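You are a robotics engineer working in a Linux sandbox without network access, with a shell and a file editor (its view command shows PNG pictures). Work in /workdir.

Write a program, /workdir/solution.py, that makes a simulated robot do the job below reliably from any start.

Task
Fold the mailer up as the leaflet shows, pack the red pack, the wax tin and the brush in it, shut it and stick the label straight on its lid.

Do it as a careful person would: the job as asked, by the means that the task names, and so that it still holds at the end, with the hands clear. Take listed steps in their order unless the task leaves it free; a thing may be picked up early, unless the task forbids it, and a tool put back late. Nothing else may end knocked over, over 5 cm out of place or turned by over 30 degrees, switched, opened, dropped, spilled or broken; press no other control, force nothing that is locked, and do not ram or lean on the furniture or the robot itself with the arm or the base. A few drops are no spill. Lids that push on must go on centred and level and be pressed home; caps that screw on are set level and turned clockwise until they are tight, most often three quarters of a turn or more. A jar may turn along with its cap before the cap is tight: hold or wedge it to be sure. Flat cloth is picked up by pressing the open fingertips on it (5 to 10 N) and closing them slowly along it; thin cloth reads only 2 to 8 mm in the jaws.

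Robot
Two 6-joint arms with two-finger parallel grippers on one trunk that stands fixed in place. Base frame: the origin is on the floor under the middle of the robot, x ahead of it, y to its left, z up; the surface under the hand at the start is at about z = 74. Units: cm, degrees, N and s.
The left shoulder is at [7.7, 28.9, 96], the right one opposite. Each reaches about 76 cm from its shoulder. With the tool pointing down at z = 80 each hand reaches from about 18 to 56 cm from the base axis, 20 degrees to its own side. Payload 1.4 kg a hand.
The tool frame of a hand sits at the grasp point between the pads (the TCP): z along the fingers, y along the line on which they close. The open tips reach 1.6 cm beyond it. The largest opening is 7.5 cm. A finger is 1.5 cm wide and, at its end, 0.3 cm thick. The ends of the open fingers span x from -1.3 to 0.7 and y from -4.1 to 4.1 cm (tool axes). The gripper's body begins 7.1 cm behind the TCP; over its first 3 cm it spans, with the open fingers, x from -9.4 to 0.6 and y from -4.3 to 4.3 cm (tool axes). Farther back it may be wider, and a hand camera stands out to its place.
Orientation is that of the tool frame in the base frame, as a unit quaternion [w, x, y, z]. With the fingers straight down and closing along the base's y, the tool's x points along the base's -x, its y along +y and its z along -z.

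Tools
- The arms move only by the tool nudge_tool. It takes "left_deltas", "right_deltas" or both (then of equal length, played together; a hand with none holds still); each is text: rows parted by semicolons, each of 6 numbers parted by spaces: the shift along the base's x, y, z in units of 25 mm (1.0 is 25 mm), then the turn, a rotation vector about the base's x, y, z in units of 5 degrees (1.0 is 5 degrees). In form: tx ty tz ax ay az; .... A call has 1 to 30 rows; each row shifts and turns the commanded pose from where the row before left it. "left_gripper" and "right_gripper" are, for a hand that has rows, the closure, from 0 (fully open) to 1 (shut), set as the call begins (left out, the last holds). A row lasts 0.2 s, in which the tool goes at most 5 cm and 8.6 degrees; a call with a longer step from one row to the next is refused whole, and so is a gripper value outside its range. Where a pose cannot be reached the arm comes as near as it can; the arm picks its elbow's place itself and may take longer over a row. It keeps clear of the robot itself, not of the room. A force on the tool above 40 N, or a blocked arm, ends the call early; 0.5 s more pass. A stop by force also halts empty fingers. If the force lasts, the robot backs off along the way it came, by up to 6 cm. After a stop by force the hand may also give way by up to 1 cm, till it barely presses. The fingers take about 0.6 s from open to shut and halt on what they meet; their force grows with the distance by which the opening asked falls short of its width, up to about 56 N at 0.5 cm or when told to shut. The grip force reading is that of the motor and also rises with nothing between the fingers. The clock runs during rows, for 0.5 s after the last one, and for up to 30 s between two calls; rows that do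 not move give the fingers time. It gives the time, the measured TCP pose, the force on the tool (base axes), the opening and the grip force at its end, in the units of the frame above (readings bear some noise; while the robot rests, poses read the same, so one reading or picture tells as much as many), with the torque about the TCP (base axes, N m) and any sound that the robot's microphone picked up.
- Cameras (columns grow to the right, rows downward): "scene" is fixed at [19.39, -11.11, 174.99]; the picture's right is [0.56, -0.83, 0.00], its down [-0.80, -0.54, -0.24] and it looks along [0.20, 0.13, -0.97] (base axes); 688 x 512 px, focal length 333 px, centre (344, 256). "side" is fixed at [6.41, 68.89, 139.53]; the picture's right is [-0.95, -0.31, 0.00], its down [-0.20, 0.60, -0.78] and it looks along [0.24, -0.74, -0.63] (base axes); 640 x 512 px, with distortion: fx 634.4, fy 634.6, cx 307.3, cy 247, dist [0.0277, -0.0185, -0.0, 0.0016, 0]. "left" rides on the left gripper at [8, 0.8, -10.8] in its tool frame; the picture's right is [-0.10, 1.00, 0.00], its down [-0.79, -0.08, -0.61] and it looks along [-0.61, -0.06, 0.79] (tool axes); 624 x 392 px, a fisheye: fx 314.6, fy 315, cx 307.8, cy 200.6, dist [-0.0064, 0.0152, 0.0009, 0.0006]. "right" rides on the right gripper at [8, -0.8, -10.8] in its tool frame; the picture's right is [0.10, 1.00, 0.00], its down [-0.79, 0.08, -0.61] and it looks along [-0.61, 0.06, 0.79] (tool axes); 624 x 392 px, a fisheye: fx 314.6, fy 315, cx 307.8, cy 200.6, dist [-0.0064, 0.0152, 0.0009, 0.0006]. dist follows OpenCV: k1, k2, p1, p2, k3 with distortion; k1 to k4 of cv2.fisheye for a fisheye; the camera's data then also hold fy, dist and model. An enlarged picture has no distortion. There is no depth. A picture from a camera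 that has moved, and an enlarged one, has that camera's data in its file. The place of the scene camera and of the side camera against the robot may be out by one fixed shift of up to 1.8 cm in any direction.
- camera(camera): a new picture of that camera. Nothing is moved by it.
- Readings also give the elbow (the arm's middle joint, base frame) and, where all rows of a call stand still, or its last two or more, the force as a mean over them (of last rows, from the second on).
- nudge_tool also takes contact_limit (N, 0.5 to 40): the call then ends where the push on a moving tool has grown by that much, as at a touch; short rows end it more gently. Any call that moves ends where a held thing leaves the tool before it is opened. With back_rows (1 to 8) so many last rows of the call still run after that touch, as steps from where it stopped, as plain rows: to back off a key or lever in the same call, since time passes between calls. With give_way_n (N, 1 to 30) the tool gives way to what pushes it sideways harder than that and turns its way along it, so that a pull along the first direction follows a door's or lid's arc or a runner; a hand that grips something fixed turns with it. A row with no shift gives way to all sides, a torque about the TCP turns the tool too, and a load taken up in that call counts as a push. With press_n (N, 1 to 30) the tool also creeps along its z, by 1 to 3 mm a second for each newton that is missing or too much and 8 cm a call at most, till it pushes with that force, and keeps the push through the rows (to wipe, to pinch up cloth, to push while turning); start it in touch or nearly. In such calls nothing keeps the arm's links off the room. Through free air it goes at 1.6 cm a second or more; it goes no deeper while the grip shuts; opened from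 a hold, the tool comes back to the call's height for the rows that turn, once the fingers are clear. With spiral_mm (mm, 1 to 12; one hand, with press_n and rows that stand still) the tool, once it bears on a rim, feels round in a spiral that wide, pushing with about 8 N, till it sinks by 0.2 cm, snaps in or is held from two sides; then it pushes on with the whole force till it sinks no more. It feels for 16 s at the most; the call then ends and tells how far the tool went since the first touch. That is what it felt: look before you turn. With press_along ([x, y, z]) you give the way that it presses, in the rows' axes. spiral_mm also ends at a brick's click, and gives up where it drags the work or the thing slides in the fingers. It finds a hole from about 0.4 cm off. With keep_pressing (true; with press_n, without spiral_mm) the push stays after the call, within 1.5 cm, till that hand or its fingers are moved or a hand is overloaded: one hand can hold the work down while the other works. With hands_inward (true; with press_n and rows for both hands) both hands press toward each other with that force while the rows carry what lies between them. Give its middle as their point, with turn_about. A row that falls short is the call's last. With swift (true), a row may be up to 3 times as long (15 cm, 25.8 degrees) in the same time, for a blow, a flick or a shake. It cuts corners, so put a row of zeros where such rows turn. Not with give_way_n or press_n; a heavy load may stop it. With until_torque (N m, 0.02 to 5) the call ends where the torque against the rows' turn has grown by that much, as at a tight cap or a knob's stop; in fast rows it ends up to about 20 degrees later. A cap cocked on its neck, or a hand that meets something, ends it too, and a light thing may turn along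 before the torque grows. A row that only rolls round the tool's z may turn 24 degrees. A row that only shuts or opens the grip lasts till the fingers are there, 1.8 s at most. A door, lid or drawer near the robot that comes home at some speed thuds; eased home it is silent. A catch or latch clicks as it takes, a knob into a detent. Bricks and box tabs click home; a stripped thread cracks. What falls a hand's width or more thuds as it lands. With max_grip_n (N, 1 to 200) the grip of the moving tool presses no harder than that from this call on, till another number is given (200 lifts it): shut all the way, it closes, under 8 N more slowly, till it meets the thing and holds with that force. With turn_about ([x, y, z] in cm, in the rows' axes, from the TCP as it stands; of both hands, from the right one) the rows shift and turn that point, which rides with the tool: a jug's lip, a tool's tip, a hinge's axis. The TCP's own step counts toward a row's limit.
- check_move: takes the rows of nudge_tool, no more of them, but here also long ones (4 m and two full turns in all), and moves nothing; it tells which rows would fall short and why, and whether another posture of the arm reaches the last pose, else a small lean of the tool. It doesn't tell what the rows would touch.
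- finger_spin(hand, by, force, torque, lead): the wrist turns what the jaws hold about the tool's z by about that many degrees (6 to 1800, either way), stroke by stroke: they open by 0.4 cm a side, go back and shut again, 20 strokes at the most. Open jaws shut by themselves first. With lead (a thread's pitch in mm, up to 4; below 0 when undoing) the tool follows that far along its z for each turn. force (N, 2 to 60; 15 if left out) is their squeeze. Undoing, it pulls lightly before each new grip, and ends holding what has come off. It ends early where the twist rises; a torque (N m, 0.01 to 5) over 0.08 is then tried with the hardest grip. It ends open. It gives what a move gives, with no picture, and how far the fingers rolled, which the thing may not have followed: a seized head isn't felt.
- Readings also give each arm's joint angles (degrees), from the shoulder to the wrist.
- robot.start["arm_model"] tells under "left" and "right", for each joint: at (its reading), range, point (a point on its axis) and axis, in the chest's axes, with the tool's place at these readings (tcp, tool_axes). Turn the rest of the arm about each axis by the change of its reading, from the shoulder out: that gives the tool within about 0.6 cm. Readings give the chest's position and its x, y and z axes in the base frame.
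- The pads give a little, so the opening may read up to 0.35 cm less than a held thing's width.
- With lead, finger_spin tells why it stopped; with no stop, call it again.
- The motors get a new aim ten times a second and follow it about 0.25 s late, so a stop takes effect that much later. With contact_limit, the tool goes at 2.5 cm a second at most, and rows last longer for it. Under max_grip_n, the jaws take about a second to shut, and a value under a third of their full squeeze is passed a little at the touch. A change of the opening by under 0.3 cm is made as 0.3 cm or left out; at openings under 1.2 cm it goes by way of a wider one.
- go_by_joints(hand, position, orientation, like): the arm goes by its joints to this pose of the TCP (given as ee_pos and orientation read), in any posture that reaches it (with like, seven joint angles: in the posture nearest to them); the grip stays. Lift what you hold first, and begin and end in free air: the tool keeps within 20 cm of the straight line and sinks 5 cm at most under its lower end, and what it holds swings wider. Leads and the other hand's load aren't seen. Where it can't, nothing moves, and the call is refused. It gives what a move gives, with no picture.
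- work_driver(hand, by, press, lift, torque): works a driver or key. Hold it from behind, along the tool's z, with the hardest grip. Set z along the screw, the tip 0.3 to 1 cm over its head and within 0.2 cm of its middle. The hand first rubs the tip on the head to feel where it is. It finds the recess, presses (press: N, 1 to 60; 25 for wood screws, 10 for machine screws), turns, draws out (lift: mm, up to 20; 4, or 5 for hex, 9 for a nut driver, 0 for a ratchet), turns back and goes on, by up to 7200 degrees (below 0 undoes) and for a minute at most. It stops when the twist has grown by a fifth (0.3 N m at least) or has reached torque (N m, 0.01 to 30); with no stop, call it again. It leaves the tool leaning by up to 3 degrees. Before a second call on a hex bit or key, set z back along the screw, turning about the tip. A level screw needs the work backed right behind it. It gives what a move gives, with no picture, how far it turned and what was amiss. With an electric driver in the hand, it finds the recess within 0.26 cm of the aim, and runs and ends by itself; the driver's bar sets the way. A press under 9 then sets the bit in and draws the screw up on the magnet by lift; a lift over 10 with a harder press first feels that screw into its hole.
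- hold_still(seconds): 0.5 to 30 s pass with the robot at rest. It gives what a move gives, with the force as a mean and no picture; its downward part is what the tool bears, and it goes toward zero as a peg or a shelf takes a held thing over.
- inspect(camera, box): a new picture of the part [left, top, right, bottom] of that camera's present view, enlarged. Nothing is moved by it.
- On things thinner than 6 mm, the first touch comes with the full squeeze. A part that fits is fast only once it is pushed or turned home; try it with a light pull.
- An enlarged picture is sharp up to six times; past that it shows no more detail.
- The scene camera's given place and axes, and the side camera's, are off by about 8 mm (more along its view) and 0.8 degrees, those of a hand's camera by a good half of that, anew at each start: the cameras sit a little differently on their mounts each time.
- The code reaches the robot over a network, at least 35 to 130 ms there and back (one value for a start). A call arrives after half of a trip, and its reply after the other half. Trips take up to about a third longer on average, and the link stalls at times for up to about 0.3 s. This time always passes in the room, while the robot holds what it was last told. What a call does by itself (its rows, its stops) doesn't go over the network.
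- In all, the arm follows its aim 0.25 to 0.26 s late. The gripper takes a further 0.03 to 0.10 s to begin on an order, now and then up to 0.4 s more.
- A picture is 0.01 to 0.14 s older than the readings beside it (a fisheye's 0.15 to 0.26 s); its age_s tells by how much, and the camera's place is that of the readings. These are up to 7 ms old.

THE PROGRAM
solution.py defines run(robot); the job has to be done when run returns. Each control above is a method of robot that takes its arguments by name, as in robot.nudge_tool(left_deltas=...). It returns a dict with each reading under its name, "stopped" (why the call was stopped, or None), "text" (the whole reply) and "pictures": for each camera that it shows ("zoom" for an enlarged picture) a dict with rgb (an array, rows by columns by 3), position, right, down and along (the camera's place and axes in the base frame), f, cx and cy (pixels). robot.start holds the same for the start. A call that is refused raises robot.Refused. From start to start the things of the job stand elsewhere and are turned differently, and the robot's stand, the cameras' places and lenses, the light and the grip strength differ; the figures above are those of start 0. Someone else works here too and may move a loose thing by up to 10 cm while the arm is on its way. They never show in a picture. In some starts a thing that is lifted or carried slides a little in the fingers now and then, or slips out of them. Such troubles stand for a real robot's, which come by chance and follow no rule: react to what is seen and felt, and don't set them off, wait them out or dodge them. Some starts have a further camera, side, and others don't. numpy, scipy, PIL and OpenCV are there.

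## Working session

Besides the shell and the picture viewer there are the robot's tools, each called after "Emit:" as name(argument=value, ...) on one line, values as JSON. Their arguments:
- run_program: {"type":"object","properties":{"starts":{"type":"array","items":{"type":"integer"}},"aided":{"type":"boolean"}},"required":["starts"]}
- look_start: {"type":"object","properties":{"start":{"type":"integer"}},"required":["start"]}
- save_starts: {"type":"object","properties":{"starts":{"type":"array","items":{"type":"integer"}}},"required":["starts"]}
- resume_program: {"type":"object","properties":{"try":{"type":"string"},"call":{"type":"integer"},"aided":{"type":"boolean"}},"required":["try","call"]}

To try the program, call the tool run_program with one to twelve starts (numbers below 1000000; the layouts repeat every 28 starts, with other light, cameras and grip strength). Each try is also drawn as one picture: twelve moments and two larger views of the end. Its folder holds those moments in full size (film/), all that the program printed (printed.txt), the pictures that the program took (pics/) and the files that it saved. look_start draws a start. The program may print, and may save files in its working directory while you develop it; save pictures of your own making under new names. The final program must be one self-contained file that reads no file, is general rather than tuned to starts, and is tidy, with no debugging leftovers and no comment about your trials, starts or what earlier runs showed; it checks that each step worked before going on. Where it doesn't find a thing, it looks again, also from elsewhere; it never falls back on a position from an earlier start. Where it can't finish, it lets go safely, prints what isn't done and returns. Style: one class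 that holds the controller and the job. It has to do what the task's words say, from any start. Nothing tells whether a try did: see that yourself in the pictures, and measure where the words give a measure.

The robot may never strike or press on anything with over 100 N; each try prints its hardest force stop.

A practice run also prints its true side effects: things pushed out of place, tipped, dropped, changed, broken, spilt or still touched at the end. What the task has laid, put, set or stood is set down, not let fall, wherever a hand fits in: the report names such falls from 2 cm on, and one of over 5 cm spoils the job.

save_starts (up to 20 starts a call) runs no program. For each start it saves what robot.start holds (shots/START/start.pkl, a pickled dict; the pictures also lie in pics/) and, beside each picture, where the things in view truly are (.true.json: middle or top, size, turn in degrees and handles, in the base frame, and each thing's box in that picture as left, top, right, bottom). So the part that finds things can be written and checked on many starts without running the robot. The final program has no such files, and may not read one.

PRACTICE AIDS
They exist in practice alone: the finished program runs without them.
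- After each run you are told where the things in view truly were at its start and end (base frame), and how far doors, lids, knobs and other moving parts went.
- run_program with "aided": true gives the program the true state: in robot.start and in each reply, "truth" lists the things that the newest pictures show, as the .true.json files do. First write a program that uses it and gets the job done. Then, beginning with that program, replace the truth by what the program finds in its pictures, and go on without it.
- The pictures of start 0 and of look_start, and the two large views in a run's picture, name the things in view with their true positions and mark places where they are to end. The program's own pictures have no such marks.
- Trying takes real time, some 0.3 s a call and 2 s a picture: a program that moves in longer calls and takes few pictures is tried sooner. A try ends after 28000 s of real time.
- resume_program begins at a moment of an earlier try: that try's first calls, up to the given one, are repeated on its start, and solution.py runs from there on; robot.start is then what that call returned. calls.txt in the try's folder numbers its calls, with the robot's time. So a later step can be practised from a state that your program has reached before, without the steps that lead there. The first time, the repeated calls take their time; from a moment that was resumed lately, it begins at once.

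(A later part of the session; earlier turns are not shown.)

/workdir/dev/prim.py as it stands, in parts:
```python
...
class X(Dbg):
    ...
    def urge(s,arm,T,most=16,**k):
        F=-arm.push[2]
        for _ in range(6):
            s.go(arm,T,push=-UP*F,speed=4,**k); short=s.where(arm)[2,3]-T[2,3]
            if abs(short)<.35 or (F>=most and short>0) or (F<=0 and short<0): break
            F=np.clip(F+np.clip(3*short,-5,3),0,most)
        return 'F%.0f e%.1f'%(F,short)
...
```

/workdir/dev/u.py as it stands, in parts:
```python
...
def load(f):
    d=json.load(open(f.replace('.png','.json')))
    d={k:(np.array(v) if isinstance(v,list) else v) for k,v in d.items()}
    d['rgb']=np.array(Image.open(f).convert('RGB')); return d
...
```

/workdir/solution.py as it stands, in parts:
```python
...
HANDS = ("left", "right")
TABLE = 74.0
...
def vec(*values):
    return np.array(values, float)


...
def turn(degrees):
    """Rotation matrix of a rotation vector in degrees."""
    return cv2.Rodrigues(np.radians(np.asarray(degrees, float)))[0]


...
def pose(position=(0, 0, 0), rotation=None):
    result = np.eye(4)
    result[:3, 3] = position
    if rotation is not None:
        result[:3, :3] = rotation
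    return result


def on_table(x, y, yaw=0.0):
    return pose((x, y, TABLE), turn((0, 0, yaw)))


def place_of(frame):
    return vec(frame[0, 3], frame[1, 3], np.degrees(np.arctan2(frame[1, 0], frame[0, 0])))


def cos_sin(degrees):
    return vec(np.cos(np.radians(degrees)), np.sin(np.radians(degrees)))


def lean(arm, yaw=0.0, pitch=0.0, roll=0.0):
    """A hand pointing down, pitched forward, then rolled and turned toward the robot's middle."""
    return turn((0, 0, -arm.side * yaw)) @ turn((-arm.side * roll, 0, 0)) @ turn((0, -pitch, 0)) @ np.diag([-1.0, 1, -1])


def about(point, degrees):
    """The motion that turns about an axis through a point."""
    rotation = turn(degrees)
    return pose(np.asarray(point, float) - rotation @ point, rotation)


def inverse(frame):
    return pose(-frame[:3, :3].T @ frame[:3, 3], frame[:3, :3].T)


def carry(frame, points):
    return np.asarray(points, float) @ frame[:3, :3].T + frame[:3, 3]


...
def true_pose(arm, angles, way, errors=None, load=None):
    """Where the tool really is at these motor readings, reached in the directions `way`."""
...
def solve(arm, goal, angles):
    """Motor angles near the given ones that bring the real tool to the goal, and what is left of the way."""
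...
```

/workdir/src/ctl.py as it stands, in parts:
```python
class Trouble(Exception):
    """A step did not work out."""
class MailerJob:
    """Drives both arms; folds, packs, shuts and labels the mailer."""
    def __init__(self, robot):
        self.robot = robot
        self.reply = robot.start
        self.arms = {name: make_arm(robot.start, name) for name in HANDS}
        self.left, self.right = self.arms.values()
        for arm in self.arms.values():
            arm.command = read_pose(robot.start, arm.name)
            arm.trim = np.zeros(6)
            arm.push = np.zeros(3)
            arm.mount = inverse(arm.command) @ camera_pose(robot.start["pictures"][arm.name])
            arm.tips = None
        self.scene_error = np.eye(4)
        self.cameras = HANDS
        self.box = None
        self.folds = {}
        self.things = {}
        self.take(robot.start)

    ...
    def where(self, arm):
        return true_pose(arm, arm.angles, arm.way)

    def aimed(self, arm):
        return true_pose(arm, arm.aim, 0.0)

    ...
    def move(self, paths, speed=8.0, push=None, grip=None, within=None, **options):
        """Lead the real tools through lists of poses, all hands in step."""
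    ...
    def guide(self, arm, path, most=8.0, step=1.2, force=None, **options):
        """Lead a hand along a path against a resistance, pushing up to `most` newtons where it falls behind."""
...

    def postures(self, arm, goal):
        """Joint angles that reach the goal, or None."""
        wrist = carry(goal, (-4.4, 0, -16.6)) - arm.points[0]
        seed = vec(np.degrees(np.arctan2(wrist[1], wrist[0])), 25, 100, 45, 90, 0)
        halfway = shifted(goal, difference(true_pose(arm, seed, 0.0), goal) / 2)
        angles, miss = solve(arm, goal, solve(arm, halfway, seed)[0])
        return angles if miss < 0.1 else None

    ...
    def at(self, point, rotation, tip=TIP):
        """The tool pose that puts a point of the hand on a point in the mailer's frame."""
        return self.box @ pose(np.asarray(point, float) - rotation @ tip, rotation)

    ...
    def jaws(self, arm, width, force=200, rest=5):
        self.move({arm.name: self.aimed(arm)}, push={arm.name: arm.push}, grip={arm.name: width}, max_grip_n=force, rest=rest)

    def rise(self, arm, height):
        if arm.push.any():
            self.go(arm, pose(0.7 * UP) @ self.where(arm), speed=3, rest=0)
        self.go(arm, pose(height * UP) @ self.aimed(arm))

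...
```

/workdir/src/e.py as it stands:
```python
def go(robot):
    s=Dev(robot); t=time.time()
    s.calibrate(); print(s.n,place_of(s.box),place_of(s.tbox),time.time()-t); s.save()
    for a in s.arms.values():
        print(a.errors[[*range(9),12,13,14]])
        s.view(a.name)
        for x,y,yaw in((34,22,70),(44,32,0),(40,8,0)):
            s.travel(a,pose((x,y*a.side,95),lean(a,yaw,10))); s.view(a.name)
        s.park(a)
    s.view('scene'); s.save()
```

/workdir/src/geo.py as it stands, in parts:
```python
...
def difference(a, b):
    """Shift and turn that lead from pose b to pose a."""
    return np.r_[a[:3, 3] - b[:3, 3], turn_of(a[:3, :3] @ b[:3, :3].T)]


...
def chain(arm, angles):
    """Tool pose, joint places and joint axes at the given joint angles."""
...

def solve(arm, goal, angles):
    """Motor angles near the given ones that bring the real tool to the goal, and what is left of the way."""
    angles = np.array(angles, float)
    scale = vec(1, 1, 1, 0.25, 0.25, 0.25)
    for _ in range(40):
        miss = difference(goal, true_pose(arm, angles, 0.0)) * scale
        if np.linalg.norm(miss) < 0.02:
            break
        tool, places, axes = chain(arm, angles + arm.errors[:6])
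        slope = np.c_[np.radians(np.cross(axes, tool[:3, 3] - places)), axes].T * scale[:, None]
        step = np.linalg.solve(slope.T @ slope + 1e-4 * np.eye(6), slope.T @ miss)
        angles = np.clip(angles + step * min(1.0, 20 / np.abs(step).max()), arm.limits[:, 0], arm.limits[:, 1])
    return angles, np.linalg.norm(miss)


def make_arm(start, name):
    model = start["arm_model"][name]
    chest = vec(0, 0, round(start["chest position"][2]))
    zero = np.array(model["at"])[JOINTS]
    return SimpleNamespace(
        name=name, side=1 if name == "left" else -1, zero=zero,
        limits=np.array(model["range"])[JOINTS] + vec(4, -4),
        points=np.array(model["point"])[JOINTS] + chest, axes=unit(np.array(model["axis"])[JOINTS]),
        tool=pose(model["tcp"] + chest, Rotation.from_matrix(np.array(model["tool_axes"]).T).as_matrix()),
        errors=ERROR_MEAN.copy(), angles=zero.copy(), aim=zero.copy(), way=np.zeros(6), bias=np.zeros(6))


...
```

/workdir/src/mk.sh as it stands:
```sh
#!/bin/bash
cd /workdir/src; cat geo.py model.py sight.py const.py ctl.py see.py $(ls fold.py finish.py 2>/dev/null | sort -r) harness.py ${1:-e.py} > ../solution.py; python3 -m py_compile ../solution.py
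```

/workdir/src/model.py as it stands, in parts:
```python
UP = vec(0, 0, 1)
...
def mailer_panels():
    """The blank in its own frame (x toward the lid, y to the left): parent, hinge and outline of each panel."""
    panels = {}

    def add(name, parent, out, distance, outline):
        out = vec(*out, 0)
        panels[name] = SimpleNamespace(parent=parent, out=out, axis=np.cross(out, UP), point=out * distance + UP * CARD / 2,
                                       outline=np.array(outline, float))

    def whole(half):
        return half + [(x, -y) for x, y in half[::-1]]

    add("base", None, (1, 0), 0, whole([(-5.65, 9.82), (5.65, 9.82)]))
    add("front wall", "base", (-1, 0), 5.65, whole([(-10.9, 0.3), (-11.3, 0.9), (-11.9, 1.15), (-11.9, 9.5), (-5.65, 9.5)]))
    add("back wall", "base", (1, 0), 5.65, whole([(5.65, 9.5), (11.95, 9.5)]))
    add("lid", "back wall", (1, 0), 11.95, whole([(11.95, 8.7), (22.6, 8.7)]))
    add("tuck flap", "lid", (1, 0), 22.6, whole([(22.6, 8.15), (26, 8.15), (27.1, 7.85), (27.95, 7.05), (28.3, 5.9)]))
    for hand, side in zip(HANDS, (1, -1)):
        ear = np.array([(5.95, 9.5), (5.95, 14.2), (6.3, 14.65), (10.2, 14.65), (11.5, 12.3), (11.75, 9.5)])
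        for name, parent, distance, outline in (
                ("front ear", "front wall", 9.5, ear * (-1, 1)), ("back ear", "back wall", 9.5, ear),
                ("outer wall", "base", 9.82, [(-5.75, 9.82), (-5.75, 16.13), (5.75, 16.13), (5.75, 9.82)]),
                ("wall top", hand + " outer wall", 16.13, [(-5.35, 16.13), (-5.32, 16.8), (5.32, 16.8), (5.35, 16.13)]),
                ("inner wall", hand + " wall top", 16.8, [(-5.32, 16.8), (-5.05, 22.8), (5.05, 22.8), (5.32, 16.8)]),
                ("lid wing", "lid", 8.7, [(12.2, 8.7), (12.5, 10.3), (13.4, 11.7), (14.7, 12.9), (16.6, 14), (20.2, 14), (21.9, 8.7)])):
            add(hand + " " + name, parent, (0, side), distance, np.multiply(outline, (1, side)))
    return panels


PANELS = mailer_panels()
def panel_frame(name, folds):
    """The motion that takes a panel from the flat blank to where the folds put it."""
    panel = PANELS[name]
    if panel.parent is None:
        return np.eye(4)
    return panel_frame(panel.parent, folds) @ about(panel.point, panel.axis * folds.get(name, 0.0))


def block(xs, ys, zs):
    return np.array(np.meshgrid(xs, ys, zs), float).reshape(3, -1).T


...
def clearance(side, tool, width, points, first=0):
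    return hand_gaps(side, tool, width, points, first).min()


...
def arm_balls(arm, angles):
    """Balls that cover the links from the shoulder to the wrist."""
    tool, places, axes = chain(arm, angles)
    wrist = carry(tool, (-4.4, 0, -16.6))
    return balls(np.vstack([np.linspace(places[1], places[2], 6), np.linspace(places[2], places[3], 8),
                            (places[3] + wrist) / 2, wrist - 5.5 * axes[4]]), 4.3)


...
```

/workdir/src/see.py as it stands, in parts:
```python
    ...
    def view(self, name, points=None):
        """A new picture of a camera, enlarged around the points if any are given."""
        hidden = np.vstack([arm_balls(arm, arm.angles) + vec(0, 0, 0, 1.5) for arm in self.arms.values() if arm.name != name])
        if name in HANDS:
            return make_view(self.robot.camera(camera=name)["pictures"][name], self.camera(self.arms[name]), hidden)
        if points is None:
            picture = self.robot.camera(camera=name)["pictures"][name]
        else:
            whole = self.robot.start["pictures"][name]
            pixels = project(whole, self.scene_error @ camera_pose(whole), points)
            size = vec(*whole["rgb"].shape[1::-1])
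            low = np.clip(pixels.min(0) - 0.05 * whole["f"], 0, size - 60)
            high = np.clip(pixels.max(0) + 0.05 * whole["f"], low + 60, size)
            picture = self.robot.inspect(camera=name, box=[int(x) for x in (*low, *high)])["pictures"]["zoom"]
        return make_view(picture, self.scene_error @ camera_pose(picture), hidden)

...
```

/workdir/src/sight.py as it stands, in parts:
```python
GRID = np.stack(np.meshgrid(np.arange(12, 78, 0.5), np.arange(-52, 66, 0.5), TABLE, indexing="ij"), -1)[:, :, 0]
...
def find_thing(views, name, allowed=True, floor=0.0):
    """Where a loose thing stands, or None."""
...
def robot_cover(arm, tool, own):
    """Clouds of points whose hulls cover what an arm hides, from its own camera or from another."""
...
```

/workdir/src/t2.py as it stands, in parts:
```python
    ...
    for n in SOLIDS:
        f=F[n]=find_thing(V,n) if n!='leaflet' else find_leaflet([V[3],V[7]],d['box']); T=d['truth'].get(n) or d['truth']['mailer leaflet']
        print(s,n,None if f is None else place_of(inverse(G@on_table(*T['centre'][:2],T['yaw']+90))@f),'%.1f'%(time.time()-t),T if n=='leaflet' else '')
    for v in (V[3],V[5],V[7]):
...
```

```bash
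cd /workdir/src; cat > fold.py <<'E'

    # Moves on the mailer, all in its own frame

    def insist(self, what, step, done, tries=4):
        """Repeat a step till its check holds."""
        for _ in range(tries):
            if done():
                return
            try:
                step()
            except Trouble:
                self.withdraw()
                self.look()
        if not done():
            raise Trouble(what)

    def let_go(self, arm, width=3.5, back=0.0, up=0.0):
        self.go(arm, self.where(arm), rest=0)
        self.jaws(arm, width, rest=3)
        self.go(arm, pose(up * UP) @ self.aimed(arm) @ pose(-back * UP))

    def withdraw(self):
        for arm in self.arms.values():
            try:
                self.let_go(arm, max(3.0, arm.width + 1), 3, 4)
                self.stand_by(arm)
            except Trouble:
                continue

    def stand_by(self, arm):
        """Put a hand beside the mailer, where its camera overlooks it."""
        self.travel(arm, pose((max(self.box[0, 3], 34), self.box[1, 3] + 20 * arm.side, TABLE + 19), lean(arm, 80, 15)), 7.5, max_grip_n=200)

    def slide(self, place, u, v, z):
        """Slide the mailer to a place, under the fingertips of both hands."""
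        def spots(height):
            return {name: self.at((u, arm.side * v, height), lean(arm, 15, 15, 18), (0.3, 0, 1.55)) for name, arm in self.arms.items()}

        for name, goal in spots(z + 2.5).items():
            self.travel(self.arms[name], goal, 0, max_grip_n=200)
        press = dict.fromkeys(HANDS, -6 * UP)
        self.move(spots(z), 3, press)
        start = place_of(self.box)
        for stage in np.linspace(start, place, int(np.abs(place - start) @ vec(0.2, 0.2, 0.05)) + 2)[1:]:
            self.box = on_table(*stage)
            self.urge(spots(z), 6, (1, 1, 0), 2)
        self.urge(spots(z), 6, (1, 1, 0), 2)
        self.move({name: pose(0.6 * UP) @ self.where(arm) for name, arm in self.arms.items()}, 3, rest=0)
        self.move(spots(z + 9))
        self.look()

    def nip(self, arm, name, along, rotation):
        """Lift a flat flap off the table: pinch it between its hinge and its edge, and tip the hand inward."""
        panel = PANELS[name]
        width, inward = min(7.5, panel.length + 1.6), -np.sign(rotation[:, 1] @ panel.out)
        inner, outer = vec(0.5, inward * width / 2, 1.6), vec(0.5, -inward * width / 2, 1.6)

        def spot(z, tilt, tip):
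            return self.at(beside(panel, along, panel.length / 2 + 0.1 - inward * tip[1], z), turn(-panel.axis * tilt) @ rotation, tip)

        def touch(z, tilt, tip):
            self.go(arm, spot(z, tilt, tip), 3, 6)
            return carry(self.where(arm), tip)[2] - TABLE

        self.travel(arm, spot(3, 7, outer), width, max_grip_n=200)
        self.go(arm, spot(0.8, 7, outer), within=0.25)
        table, card = touch(-0.2, 7, outer), touch(0.1, -1, inner)
        self.go(arm, spot(card - 0.1, np.degrees((card - table) / panel.length) + 0.3, inner), 3, 18)
        self.jaws(arm, panel.length - 1.5, 8, 6)
        pivot = carry(self.aimed(arm), (0.5, inward * arm.width / 2, 1.6))
        self.go(arm, [about(pivot, self.box[:3, :3] @ panel.axis * tilt) @ self.aimed(arm) for tilt in np.linspace(6, 39, 6)], press=18, rest=0)
        self.log('nip', name, table, card, arm.width)
        self.jaws(arm, 7.5)
        self.rise(arm, 2)
        self.go(arm, spot(8, 0, outer))

    def sweep_ear(self, arm):
        """With the blank held down, get a fingertip under a raised back ear and lay it right over."""
        name, other = arm.name + " back ear", self.other(arm)
        panel = PANELS[name]

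        def spot(x, z, roll):
            return self.at(beside(panel, (8.5, 0), x, z + 0.3 + roll / 250), lean(arm, 0, 25, roll))

        rising = [(panel.length - 0.7, 0.5)] + [panel.length * cos_sin(angle) - (0.8, 0.5) for angle in (20, 35, 50, 65, 78)]
        rising = rising[min(3, int(max(0, self.folds[name] - 20) / 15)):]
        laying = [spot(*(3.65 * cos_sin(angle) + (0, 0.5)), 5) for angle in np.linspace(110, 174, 5)]
        self.travel(arm, spot(rising[0][0] + 1.9, 4, 30), 0, max_grip_n=200)
        self.travel(other, self.at((3, other.side * 7, 2), lean(other, 20, 20, 15)), 0, max_grip_n=200)
        self.go(other, pose(-1.5 * UP) @ self.aimed(other), 3, 16)
        self.go(arm, spot(rising[0][0] + 1.9, rising[0][1] - 0.1, 30), within=0.2)
        self.go(arm, [spot(*point, 30) for point in rising] + [spot(-0.6, 3.65, 18)] + laying, 5)
        self.go(arm, laying[-1], press=2 + 5 * (self.folds[name] > 60), rest=3)
        self.go(arm, laying[::-1] + [spot(2.5, 4, 5), spot(3, 9, 5)])
        self.rise(other, 9)

    def fold_back_ear(self, arm):
        name = arm.name + " back ear"

        def step():
            if self.folds[name] < 6:
                self.stand_by(self.other(arm))
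                self.nip(arm, name, (8, 0), lean(arm, 0, 10))
            else:
                self.sweep_ear(arm)
            self.look(name)

        self.insist("the %s is not folded" % name, step, lambda: self.folds[name] > 82, 8)

    def reach_of(self, arm, spot, tilts):
        """The last of the tilts at which the arm still reaches `spot(tilt)` with some to spare."""
        angles, last = arm.aim, tilts[0]
        for tilt in tilts:
            angles, miss = solve(arm, spot(tilt + 3), angles)
            if miss > 0.1 or angles[2] > max(140, arm.aim[2]):
                break
            last = tilt
        return last

    def lever_front(self, arm):
        """With one fingertip on the base, lever the front wall up with the other."""
        reach, height = 6.25 * cos_sin(self.folds["front wall"])

        def spot(z, tilt, width=7.5):
            return self.at((1.15 - reach, arm.side * 6.5, z), turn((0, tilt, 0)) @ lean(arm, 90, 25), (0.5, arm.side * width / 2, 1.6))

        self.travel(arm, spot(height + 1.5, 0), 7.5, max_grip_n=200, within=0.25)
        self.go(arm, spot(0.8, 0), 6, rest=0)
        self.go(arm, spot(0.1, 0), 3, 14)
        top = self.reach_of(arm, lambda tilt: spot(0.1, tilt, 3), range(20, 45, 3))
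        self.jaws(arm, 6.3, 8)
        for tilt in np.linspace(0, top, 6)[1:]:
            self.go(arm, spot(0.1, tilt, arm.width - 0.7), press=14, grip=arm.width - 1.5, rest=0)
        self.log('lever', top, arm.width)
        self.go(arm, spot(0.5, top, arm.width))
        self.go(arm, spot(0.8, top, 5), grip=max(5, arm.width + 0.5), max_grip_n=200)
        self.go(arm, [spot(3, top / 2), spot(9, 0)], grip=7.5)

    def front_spot(self, arm, v, z, tilt, u=0.0):
        return self.box @ about(PANELS["front wall"].point, (0, tilt, 0)) @ inverse(self.box) @ self.at((u - 5.65, arm.side * v, z), lean(arm, 90, 35))

    def crease_front(self, arm):
        """Take the front wall by its faces and bend it well past upright, so that it springs back less far."""
        tilt = max(self.folds["front wall"] - 90, -35) / 2
        self.travel(arm, self.front_spot(arm, 5, 8.5, tilt, -1), 6.5, max_grip_n=200, within=0.25)
        self.go(arm, self.front_spot(arm, 5, 4, tilt, -1))
        self.go(arm, self.front_spot(arm, 5, 4, tilt), grip=0, max_grip_n=25, rest=5)
        self.held(arm, 0.1, 0.7)
        top = self.reach_of(arm, lambda tilt: self.front_spot(arm, 5, 4, tilt), range(20, 57, 2))
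        path = [self.front_spot(arm, 5, 4, angle) for angle in np.linspace(-5, top, 7)]
        self.go(arm, path, 5, 3)
        self.take(self.robot.hold_still(seconds=8))
        self.log('crease', top, arm.width)
        self.go(arm, path[::-1], 8)
        self.let_go(arm, 4, up=6)

    def held(self, arm, least, most):
        self.log('held', arm.name, arm.width)
        if not least < arm.width < most:
            raise Trouble("the %s hand does not hold what it should" % arm.name)

    def fold_front_wall(self):
        def step():
            self.stand_by(self.left)
            if self.folds["front wall"] < 6:
                self.nip(self.right, "front wall", (0, -6.5), lean(self.right, 90, 18))
            elif self.folds["front wall"] < 52:
                self.lever_front(self.right)
            else:
                self.crease_front(self.right)
            self.look("front wall")

        self.insist("the front wall is not folded", step, lambda: self.folds["front wall"] > 76, 14)

    def fold_front_ear(self, arm):
        """While the other hand holds the front wall, wrap its ear around with one finger and pinch the fold."""
        name, other = arm.name + " front ear", self.other(arm)

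        def spot(u, v, z=2.6):
            return self.at((u, arm.side * v, z), lean(arm, 90, 40), (-1, arm.side * 2.3, 1.55))

        def step():
            self.travel(arm, spot(-8.5, 11.8, 10), 4.6, max_grip_n=200)
            self.travel(other, self.front_spot(other, 4, 9, -12), 4, max_grip_n=200, within=0.25)
            self.go(other, self.front_spot(other, 4, 3.2, -12))
            self.jaws(other, 0, 30)
            self.held(other, 0.1, 0.7)
            self.go(other, self.aimed(other), press=3)
            self.go(arm, spot(-8.5, 11.8), within=0.3)
            self.go(arm, [spot(-5, 11.8), spot(-3.2, 11.2), spot(-2.7, 9.5), spot(-3, 7.8), spot(-3.3, 6.9)], 5)
            self.jaws(arm, 0, 20)
            self.log('ear', arm.width)
            self.jaws(arm, 4.6)
            self.go(arm, [spot(-2.9, 9), spot(-2.9, 11.2), spot(-2.9, 11.2, 10)], 8)
            self.let_go(other, up=8)
            self.look("front wall", name)

        self.insist("the %s is not folded" % name, step, lambda: self.folds[name] > 82)

    def ear_spot(self, arm, wall, ear, level):
        """The pose of a hand on a back ear at these angles; it points straight down where the wall stands at `level`."""
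        name = arm.name + " back ear"
        upright = panel_frame(name, {"back wall": level, name: 90})
        grasp = inverse(self.box @ upright) @ self.at(carry(upright, (8.4, arm.side * 11.9, 0.15)), lean(arm))
        return self.box @ panel_frame(name, {"back wall": wall, name: ear}) @ grasp

    def take_ear(self, arm):
        wall = self.folds["back wall"]
        spot = self.ear_spot(arm, wall, np.clip(self.folds[arm.name + " back ear"], 80, 94), wall - 4)
        self.travel(arm, spot @ pose(-5 * UP), 4, max_grip_n=200, within=0.25)
        self.go(arm, spot, 6)
        self.jaws(arm, 0)
        self.held(arm, 0.1, 0.7)

    def raise_back(self, arm, angle):
        wall = self.folds["back wall"]
        self.go(arm, [self.ear_spot(arm, stage, 88, wall - 4) for stage in np.linspace(wall, angle, 7)[1:]], 4, 4)
        self.folds["back wall"] = angle - 3

    def wall_spot(self, arm, u, z, pitch):
        return self.at((u, arm.side * 9.4, z), lean(arm, 0, pitch))

    def square_up(self, arm):
        """Stand the back wall up, and end with this hand pinching the two ears on its side together."""
        other = self.other(arm)
        self.stand_by(other)
        self.take_ear(arm)
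        self.raise_back(arm, 50 + self.folds["back wall"] / 2)
        self.look("back wall")
        self.take_ear(other)
        self.let_go(arm, 3, 5)
        self.stand_by(arm)
        self.raise_back(other, 93)
        self.look("back wall")
        self.travel(arm, self.wall_spot(arm, -1.5, 9, 38), 3.5, max_grip_n=200, within=0.25)
        self.go(arm, self.wall_spot(arm, 0.5, 2.4, 38), 6, within=0.2)
        self.jaws(arm, 0, 8, 8)
        self.held(arm, 0.1, 0.7)
        self.go(arm, self.wall_spot(arm, 0.5, 1.1, 38), 1, 10, rest=4)
        self.jaws(arm, 0)
        self.let_go(other, 3.5, 5, 2)
        self.stand_by(other)
        self.look("back wall", "front wall")

    def roll_side(self, arm):
        """While the other hand holds the far side, roll this side over its ears and press its tabs into the base."""
        other = self.other(arm)
        hold = self.aimed(other)

        def spot(v, z, roll, width=0.0, pitch=30, u=0.0):
            return self.at((u, arm.side * v, z), lean(arm, 0, pitch, roll), (0.3, arm.side * width / 2, 1.55))

        def jaw(v, z, roll, width=5.0):
            return spot(v, z, roll, max(width, 1), 16, -2.3)

        self.travel(arm, spot(24.5, 4, 42, pitch=10), 0, max_grip_n=200)
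        self.go(arm, spot(24.5, 1.2, 42, pitch=10), within=0.25)
        self.go(other, self.box @ about(vec(0, other.side * 10, 0), (9 * arm.side, 0, 0)) @ inverse(self.box) @ hold, 3)
        self.peek('tilted')
        self.go(arm, [spot(20.5, 1.4, 42, pitch=10), spot(20.3, 3.5, 42, pitch=10)], 5)
        self.go(other, hold, press=8)
        self.go(arm, [spot(18, 7.3, 42, pitch=12), spot(14.5, 9.9, 38, pitch=25), spot(10, 11.6, 35), spot(7, 10.8, 25), spot(5, 8.5, 18)], 5)
        self.peek('pushed')
        for v, z in ((4.4, 6.6), (4.4, 5.3), (4.9, 4.2), (5.6, 3.3)):
            self.urge({arm.name: spot(v, z, 18)})
        self.peek('curled')
        self.go(arm, [spot(4.9, 4.5, 18), spot(5, 8, 18), spot(9, 10.5, 25), spot(17, 10.5, 30, pitch=20)], 6)
        self.go(arm, jaw(21, 7, 35), grip=5)
        self.go(arm, jaw(17, 4, 35), within=0.25)
        self.peek('rest')
        self.go(arm, [jaw(13.5, 4.2, 35), jaw(11.2, 5, 30), jaw(9.9, 4.6, 20)], 5)
        self.peek('over')
        for width, z in ((4.7, 4.2), (3.9, 3.3), (2.9, 2.8), (2, 2.6), (0, 2.6)):
            self.urge({arm.name: jaw(10, z, 0, width)}, grip={arm.name: width}, max_grip_n=14)
        self.peek('clamped')
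        for roll in (8, 0):
            self.go(arm, jaw(10, 2.7, roll, 0), 3, grip=0, max_grip_n=25, rest=4)
        self.jaws(arm, 0, 12)
        self.peek('rolled')
        for z in (2.2, 1.7, 1.2):
            self.urge({arm.name: jaw(10, z, 0, 0)}, 24)
        self.peek('pressed')
        self.let_go(arm, 4, up=8)

    def press_ridge(self, arm):
        self.travel(arm, self.at((-0.7, arm.side * 9.3, 9), lean(arm, 90, 8)), 3, max_grip_n=200)
        self.go(arm, pose(-1.5 * UP) @ self.aimed(arm), within=0.2)
        self.go(arm, pose(-0.8 * UP) @ self.aimed(arm), 3, 14)
        self.rise(arm, 4)

    def take_side(self, arm):
        self.travel(arm, self.wall_spot(arm, -1, 9, 30), 4, max_grip_n=200, within=0.25)
        self.go(arm, self.wall_spot(arm, 0, 2.6, 30), 6)
        self.jaws(arm, 0)
        self.held(arm, 0.5, 1.5)

    def drag(self, arm, place):
        """Move the mailer by the side wall that a hand holds."""
        grasp, stages = inverse(self.box) @ self.aimed(arm), np.linspace(place_of(self.box), place, 5)
        self.box = on_table(*place)
        self.go(arm, [on_table(*stage) @ grasp for stage in stages], 5, 1)
        self.go(arm, self.aimed(arm), press=8)
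E
python3 - <<'E'
import re
t=open('/workdir/src/model.py').read()
t=t.replace("""outline=np.array(outline, float))
""","""outline=np.array(outline, float), length=(np.array(outline) @ out[:2]).max() - distance)
""")
t=t.replace('''def block(xs''','''def beside(panel, along, distance, height):
    """A point at some distance outside a panel's hinge."""
    return np.r_[(panel.point + panel.out * distance)[:2] + along, height]


def block(xs''')
open('/workdir/src/model.py','w').write(t)
t=open('/workdir/src/ctl.py').read()
t=t.replace("self.folds = {}","self.folds = dict.fromkeys(PANELS, 0.0)")
t=t.replace('''    def postures(self''','''    def urge(self, goals, most=16, axes=(0, 0, 1), rounds=6, **options):
        """Bring hands to poses against a resistance along the given axes, pushing harder where they fall short."""
        push = {name: self.arms[name].push for name in goals}
        for _ in range(rounds):
            self.move(goals, 4, push, **options)
            misses = {name: (goal - self.where(self.arms[name]))[:3, 3] * axes for name, goal in goals.items()}
            push = {name: np.clip(push[name] + np.clip(2.6 * miss, -3, 3), -most, (most, most, 0)) for name, miss in misses.items()}
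            if all(np.linalg.norm(push[name] - self.arms[name].push) < 0.9 for name in goals):
                break

    def postures(self''')
open('/workdir/src/ctl.py','w').write(t)
E
cat > finish.py <<'E'

    def hold_tuck(self, arm):
        def spot(z):
            return self.at((5.65, arm.side * 4.5, z), lean(arm, 90, 35))

        self.travel(arm, spot(25), 5, max_grip_n=200, within=0.25)
        self.go(arm, spot(19.8))
        self.jaws(arm, 0)
        self.held(arm, 0.1, 0.7)
        self.go(arm, spot(19.6), 3, 7)

    def wing_spot(self, arm, u, v):
        return self.at((u, arm.side * v, 11.8), lean(arm, 90, 60 - 6 * arm.side), (-0.5, -arm.side * 2.7, 1.55))

    def pinch_wing(self, arm):
        """Wrap a wing of the upright lid around with one finger, and pinch it to the lid."""
        self.travel(arm, self.wing_spot(arm, 8.5, 12), 5.4, max_grip_n=200, within=0.3)
        self.go(arm, [self.wing_spot(arm, *point) for point in ((4.5, 12), (2.1, 11.3), (1.5, 9), (2, 7.2), (2.9, 6.3))], 5)
        self.jaws(arm, 0, 40)
        self.held(arm, 0.38, 1.3)

    def leave_wing(self, arm):
        self.jaws(arm, 5.4)
        self.go(arm, [self.wing_spot(arm, 2.5, 8.5), self.wing_spot(arm, 2.5, 12)], 8)

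    def crease_tuck(self, arm):
        grasp = inverse(self.box) @ self.aimed(arm)

        def spot(tilt):
            return self.box @ about(vec(5.65, 0, 17.1), (0, -tilt, 0)) @ grasp

        top = self.reach_of(arm, spot, range(20, 66, 3))
        self.go(arm, [spot(tilt) for tilt in np.linspace(0, top, 8)], 6)
        self.peek('bent %d' % top)
        self.go(arm, [spot(tilt) for tilt in np.linspace(top, top / 2, 4)], 8)
        self.let_go(arm, 3, 5)

    def shut_lid(self):
        """Lead the lid down with its tuck flap bent under, so that the flap enters behind the front wall."""
        arm, other, rotation = self.left, self.right, lean(self.left, 90, 32)

        def flap(lid, tuck=116):
            return panel_frame("tuck flap", {"back wall": 90, "lid": lid, "tuck flap": tuck})

        def spot(lid, tuck=116):
            return self.at(carry(flap(lid, tuck), (25.9, 0.5, 0)), turn((0, -0.6 * max(0, lid - 33), 0)) @ rotation, (0.3, -2, 1.55))

        def backstop(u):
            return self.at((u, -1, 4), lean(other, 90, 35), (0.3, 4.05, 1.55))

        self.travel(arm, spot(0, 5), 4, within=0.3)
        self.guide(arm, [spot(0, tuck) for tuck in (40, 60, 78, 98)])
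        self.peek('e98')
        self.let_go(other, 5.4, 7)
        self.guide(arm, [spot(lid) for lid in (0, 13, 20, 28, 35)])
        self.peek('t35')
        self.folds.update({"lid": 33, "tuck flap": 110, "left lid wing": 92, "right lid wing": 92})
        self.travel(other, backstop(8.5), 7.5, within=0.3)
        self.go(other, backstop(6.5), 4)
        for lid in (42, 49, 55, 61, 66, 71):
            self.go(arm, spot(lid), 3, flap(lid)[:3, :3] @ vec(1.2, 0, 5))
            self.peek('t%d' % lid)
        self.go(arm, pose((-0.5, 0, -1)) @ self.where(arm), 3, 4)
        self.go(arm, self.at((-0.5, 0.5, 7.2), rotation, (0.3, 2.75, 1.55)), 3, 5, 5.5)
        self.rise(arm, 5)
        self.folds.update({"lid": 80, "tuck flap": 95})
E
cat > dry.py <<'E'
import sys,pickle,os; os.chdir('/workdir/tmp')
exec(open('/workdir/solution.py').read())
class Mock:
    class Refused(Exception): pass
    def __init__(s,n): s.start=pickle.load(open(f'/workdir/shots/{n}/start.pkl','rb'))
    def hold_still(s,seconds): return None
PL=block((16.5,14,11),np.arange(-42,42,1.5),(79.2,81.5,84,86.2))
class Dry(MailerJob):
    def __init__(s,n=11,fast=True):
        MailerJob.__init__(s,Mock(n)); s.fast=fast; s.reset()
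    def reset(s): s.j3=0; s.gap=9; s.marg=99; s.tops=[]; s.path=[]
    def take(s,r): return r and MailerJob.take(s,r)
    def play(s,aims,push=None,grip=None,within=None,**k):
        for h,A in aims.items():
            a=s.arms[h]; a.aim=a.angles=A[-1]; a.width=max(0,(grip or {}).get(h,a.width)); a.push=(push or {}).get(h,np.zeros(3))
            for q in A[:0:-2]:
                T=true_pose(a,q,0.); s.j3=max(s.j3,q[2]); s.gap=min(s.gap,clearance(a.side,T,a.width,PL)); s.path.append((h,T,a.width,q))
    def travel(s,a,goal,grip=None,*x,**k):
        if not s.fast: return MailerJob.travel(s,a,goal,grip,*x,**k)
        q=s.postures(a,goal)
        if q is None: raise Trouble('reach %s %s'%(a.name,goal[:3,3]))
        s.play({a.name:[a.aim,q]},grip=None if grip is None else {a.name:grip})
    def reach_of(s,*a): s.tops.append(MailerJob.reach_of(s,*a)); return s.tops[-1]
    def look(s,*a,**k): pass
    log=peek=held=look
E
echo "def go(robot): pass" > e.py; ./mk.sh; cat > t4.py <<'E'
from dry import *
s=Dry(); L,R=s.left,s.right; s.stand_by=lambda a:0
def F(**k): s.folds=dict.fromkeys(PANELS,0.); s.folds.update({n.replace('_',' '):v for n,v in k.items()})
S=dict(ears=lambda:[F(),[(s.nip(a,a.name+' back ear',(8,0),lean(a,0,10)),s.sweep_ear(a)) for a in(L,R)]],
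 front=lambda:[F(front_wall=27),s.nip(R,'front wall',(0,-6.5),lean(R,90,18)),s.lever_front(R),F(front_wall=55),s.crease_front(R)],
 fears=lambda:[F(),setattr(s,'insist',lambda w,st,*a:st()),s.fold_front_ear(R),s.fold_front_ear(L)],
 square=lambda:[F(),s.square_up(L)],
 rollR=lambda:[s.travel(L,s.wall_spot(L,.5,1.1,38)),s.reset(),s.roll_side(R)],
 rollL=lambda:[s.take_side(R),s.roll_side(L)],
 lid=lambda:[s.hold_tuck(R),s.pinch_wing(L),s.hold_tuck(L),s.pinch_wing(R),s.crease_tuck(L),s.shut_lid()])
for n in sys.argv[1:]:
    ys=(18,12,6,0,-6,-12,-18); print(n,ys)
    for x in (46,42,38,34,30,26):
        o=''
        for y in ys:
            s.box=on_table(x,y); s.reset()
            try: S[n](); o+='%10s'%('%d%s%s'%(s.j3,'P' if s.gap<.7 else '',''.join('/%d'%t for t in s.tops[-1:])))
            except Trouble as e: o+='%10s'%('x'+('L' if 'left' in str(e) else 'R'))
        print(x,o)
E
(python3 t4.py ears front fears square > ../tmp/o1 &  python3 t4.py rollR rollL lid > ../tmp/o2; wait); cat ../tmp/o1 ../tmp/o2
```

```text
ears (18, 12, 6, 0, -6, -12, -18)
46         xR        xR        xL        xL        xL        xL        xL
42         xR        xR        xR        xL        xL        xL        xL
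38         xR        xR        xR       119        xL        xL        xL
34         xR        xR        xR       130        xL        xL        xL
30         xR        xR       140       140       140        xL        xL
26         xR        xR      150P      150P      150P        xL        xL
front (18, 12, 6, 0, -6, -12, -18)
46         xR        xR        xR        xR        xR    140/28        xR
42         xR        xR    130/38    140/38    146/36    150/34    149/32
38         xR    124/42    137/44    147/44    155/44    159/40    158/38
34     115/46    130/52    143/52    154/52    163/50    168/48    166/44
30    119P/56   134P/56   147P/56   159P/56   170P/56        xR        xR
26    121P/56   136P/56   150P/56   163P/56        xR        xR        xR
fears (18, 12, 6, 0, -6, -12, -18)
46        130       131       130       130       130       131       130
42         xL       141       140       140       140       141        xR
38         xL       150       150       150       150       150        xR
34         xL      159P      160P      159P      160P      159P        xR
30         xL      168P      169P      168P      169P      168P        xR
26         xL        xL        xL        xR        xR        xR        xR
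square (18, 12, 6, 0, -6, -12, -18)
46         xR        xR        xR       128        xL        xL        xL
42         xR        xR       145       136       145        xL        xL
38         xR       159       153       143       152       159        xL
34         xL      167P      160P      149P      158P      166P      170P
30         xL        xL      165P      153P      163P        xR        xR
26         xL        xL      169P      156P      167P        xR        xR
rollR (18, 12, 6, 0, -6, -12, -18)
46        133       132       127       120       121       122       124
42        143       142       137       130       131       133       134
38        152       151       146       138       140       142       144
34        162       160       154       147       149       151       153
30       171P      169P      162P      155P      156P      160P      162P
26         xL        xL      168P      163P      163P      168P      170P
rollL (18, 12, 6, 0, -6, -12, -18)
46        124       122       121       119       120       124       124
42        134       133       131       129       130       134       135
38        144       142       140       138       139       144       145
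34       153P      151P      149P      147P      148P      153P      154P
30       162P      160P      156P      155P      156P      161P      163P
26       170P      168P      163P      163P      162P      169P      171P
lid (18, 12, 6, 0, -6, -12, -18)
46         xR        xR        xR        xR        xR        xR        xR
42         xR        xR        xR    136/56        xL        xL        xR
38         xR    147/38    140/41    135/47    138/62        xR        xR
34         xR    155/32    147/35    137/41    137/53        xR        xR
30         xL   162P/26   153P/29   142P/35   136P/47        xR        xR
26         xL   168P/20   158P/23   146P/29   140P/41        xR        xR
```

```bash
cd /workdir/src; python3 - <<'E'
t=open('geo.py').read()
a=t.index('def solve('); b=t.index('def make_arm')
t=t[:a]+'''def solve(arm, goal, angles):
    """Motor angles near the given ones that bring the real tool to the goal, and the miss; the pitch gives way first."""
    angles, tip = np.array(angles, float), pose(1.5 * UP)
    scale = vec(1, 1, 1, 0.15, 0.025, 0.15)[:, None] * np.kron(np.eye(2), goal[:3, :3].T)
    for _ in range(40):
        miss = scale @ difference(goal @ tip, true_pose(arm, angles, 0.0) @ tip)
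        if np.linalg.norm(miss) < 0.01:
            break
        tool, places, axes = chain(arm, angles + arm.errors[:6])
        slope = scale @ np.c_[np.radians(np.cross(axes, (tool @ tip)[:3, 3] - places)), axes].T
        for _ in range(2):
            step = np.linalg.solve(slope.T @ slope + 2e-5 * np.eye(6), slope.T @ miss)
            slope[:, angles == np.where(step > 0, arm.limits[:, 1], arm.limits[:, 0])] = 0
        angles = np.clip(angles + step * min(1.0, 20 / np.abs(step).max()), arm.limits[:, 0], arm.limits[:, 1])
        if np.abs(step).max() < 0.02:
            break
    return angles, np.linalg.norm(miss)


'''+t[b:]
open('geo.py','w').write(t)
t=open('ctl.py').read().replace("return angles if miss < 0.1 else None","return angles if miss < slack else None").replace("def postures(self, arm, goal):","def postures(self, arm, goal, slack=0.4):")
open('ctl.py','w').write(t)
t=open('see.py').read().replace("hidden = np.vstack([arm_balls(arm, arm.angles) + vec(0, 0, 0, 1.5) for arm in self.arms.values() if arm.name != name])","hidden = [cloud for arm in self.arms.values() for cloud in robot_cover(arm, self.where(arm), arm.name == name)]")
open('see.py','w').write(t)
t=open('t2.py').read()
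t=t.replace("find_thing(V,n) if","find_thing(V,n,(GRID[...,0]>22)*(GRID[...,1]>d['box'][1,3]) if n[0]=='l' else True) if").replace("or d['truth']['mailer leaflet']","or d['truth']['mailer']").replace(",T if n=='leaflet' else ''","")
open('t2.py','w').write(t)
E
./mk.sh; (python3 t4.py ears square lid > ../tmp/o1 & python3 t2.py; wait); cat ../tmp/o1
```

```text
1 red pack [-0.11  0.05  0.04] 0.2
1 wax tin [-0.1   0.37 35.42] 0.4
1 brush [  0.48   0.14 177.92] 0.6
1 label feeder [  0.95  -0.19 -89.96] 0.8
1 leaflet [29.95 17.38 33.54] 1.0
14 red pack [-0.22  0.39 -2.33] 0.2
14 wax tin [ 0.07 -0.29 14.92] 0.4
14 brush [ 0.12 -0.17 -0.45] 0.6
14 label feeder [-0.15 -0.05 -1.2 ] 0.8
14 leaflet [33.57 12.65  6.55] 0.9
17 red pack [  -0.19   -0.12 -179.66] 0.3
17 wax tin [  0.06   0.45 108.59] 0.5
17 brush [-0.1   0.09 -7.16] 0.8
17 label feeder [-15.11  10.95 -40.41] 1.2
17 leaflet [ 39.73 -10.72 -15.66] 1.3
16 red pack [0.05 0.02 0.56] 0.2
16 wax tin [ -0.04   0.08 -58.94] 0.3
16 brush [ 15.81  19.56 152.56] 0.5
16 label feeder [-12.22  33.79 -59.19] 0.8
16 leaflet [37.34 -5.19 19.31] 1.0
ears (18, 12, 6, 0, -6, -12, -18)
46         xR        xR        xR        xL        xL        xL        xL
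42         xR        xR        xR       108        xL        xL        xL
38         xR        xR       119       119       119        xL        xL
34         xR       130       130       130       130       130        xL
30         xR       140       140       140       140       140        xL
26         xR      150P      150P      150P      150P      150P        xL
square (18, 12, 6, 0, -6, -12, -18)
46         xR       141       136       128       136        xL        xL
42         xR       151       145       136       144       151        xL
38        162       159       152       143       152       159       162
34       171P      167P      159P      149P      158P      166P      170P
30       171P      171P      165P      153P      163P      171P      171P
26       171P      171P      169P      156P      167P      171P      171P
lid (18, 12, 6, 0, -6, -12, -18)
46         xR        xR        xR        xL        xL        xR        xR
42         xR        xR    134/47    136/56    133/65        xL        xR
38         xR    147/38    140/41    135/47    137/62    127/65        xR
34     159/32    155/32    147/35    137/41    137/53    132/65        xR
30    167P/26   162P/26   153P/29   142P/35   136P/47   136P/65        xR
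26    171P/20   168P/20   158P/23   146P/29   140P/41   137P/62        xR
```

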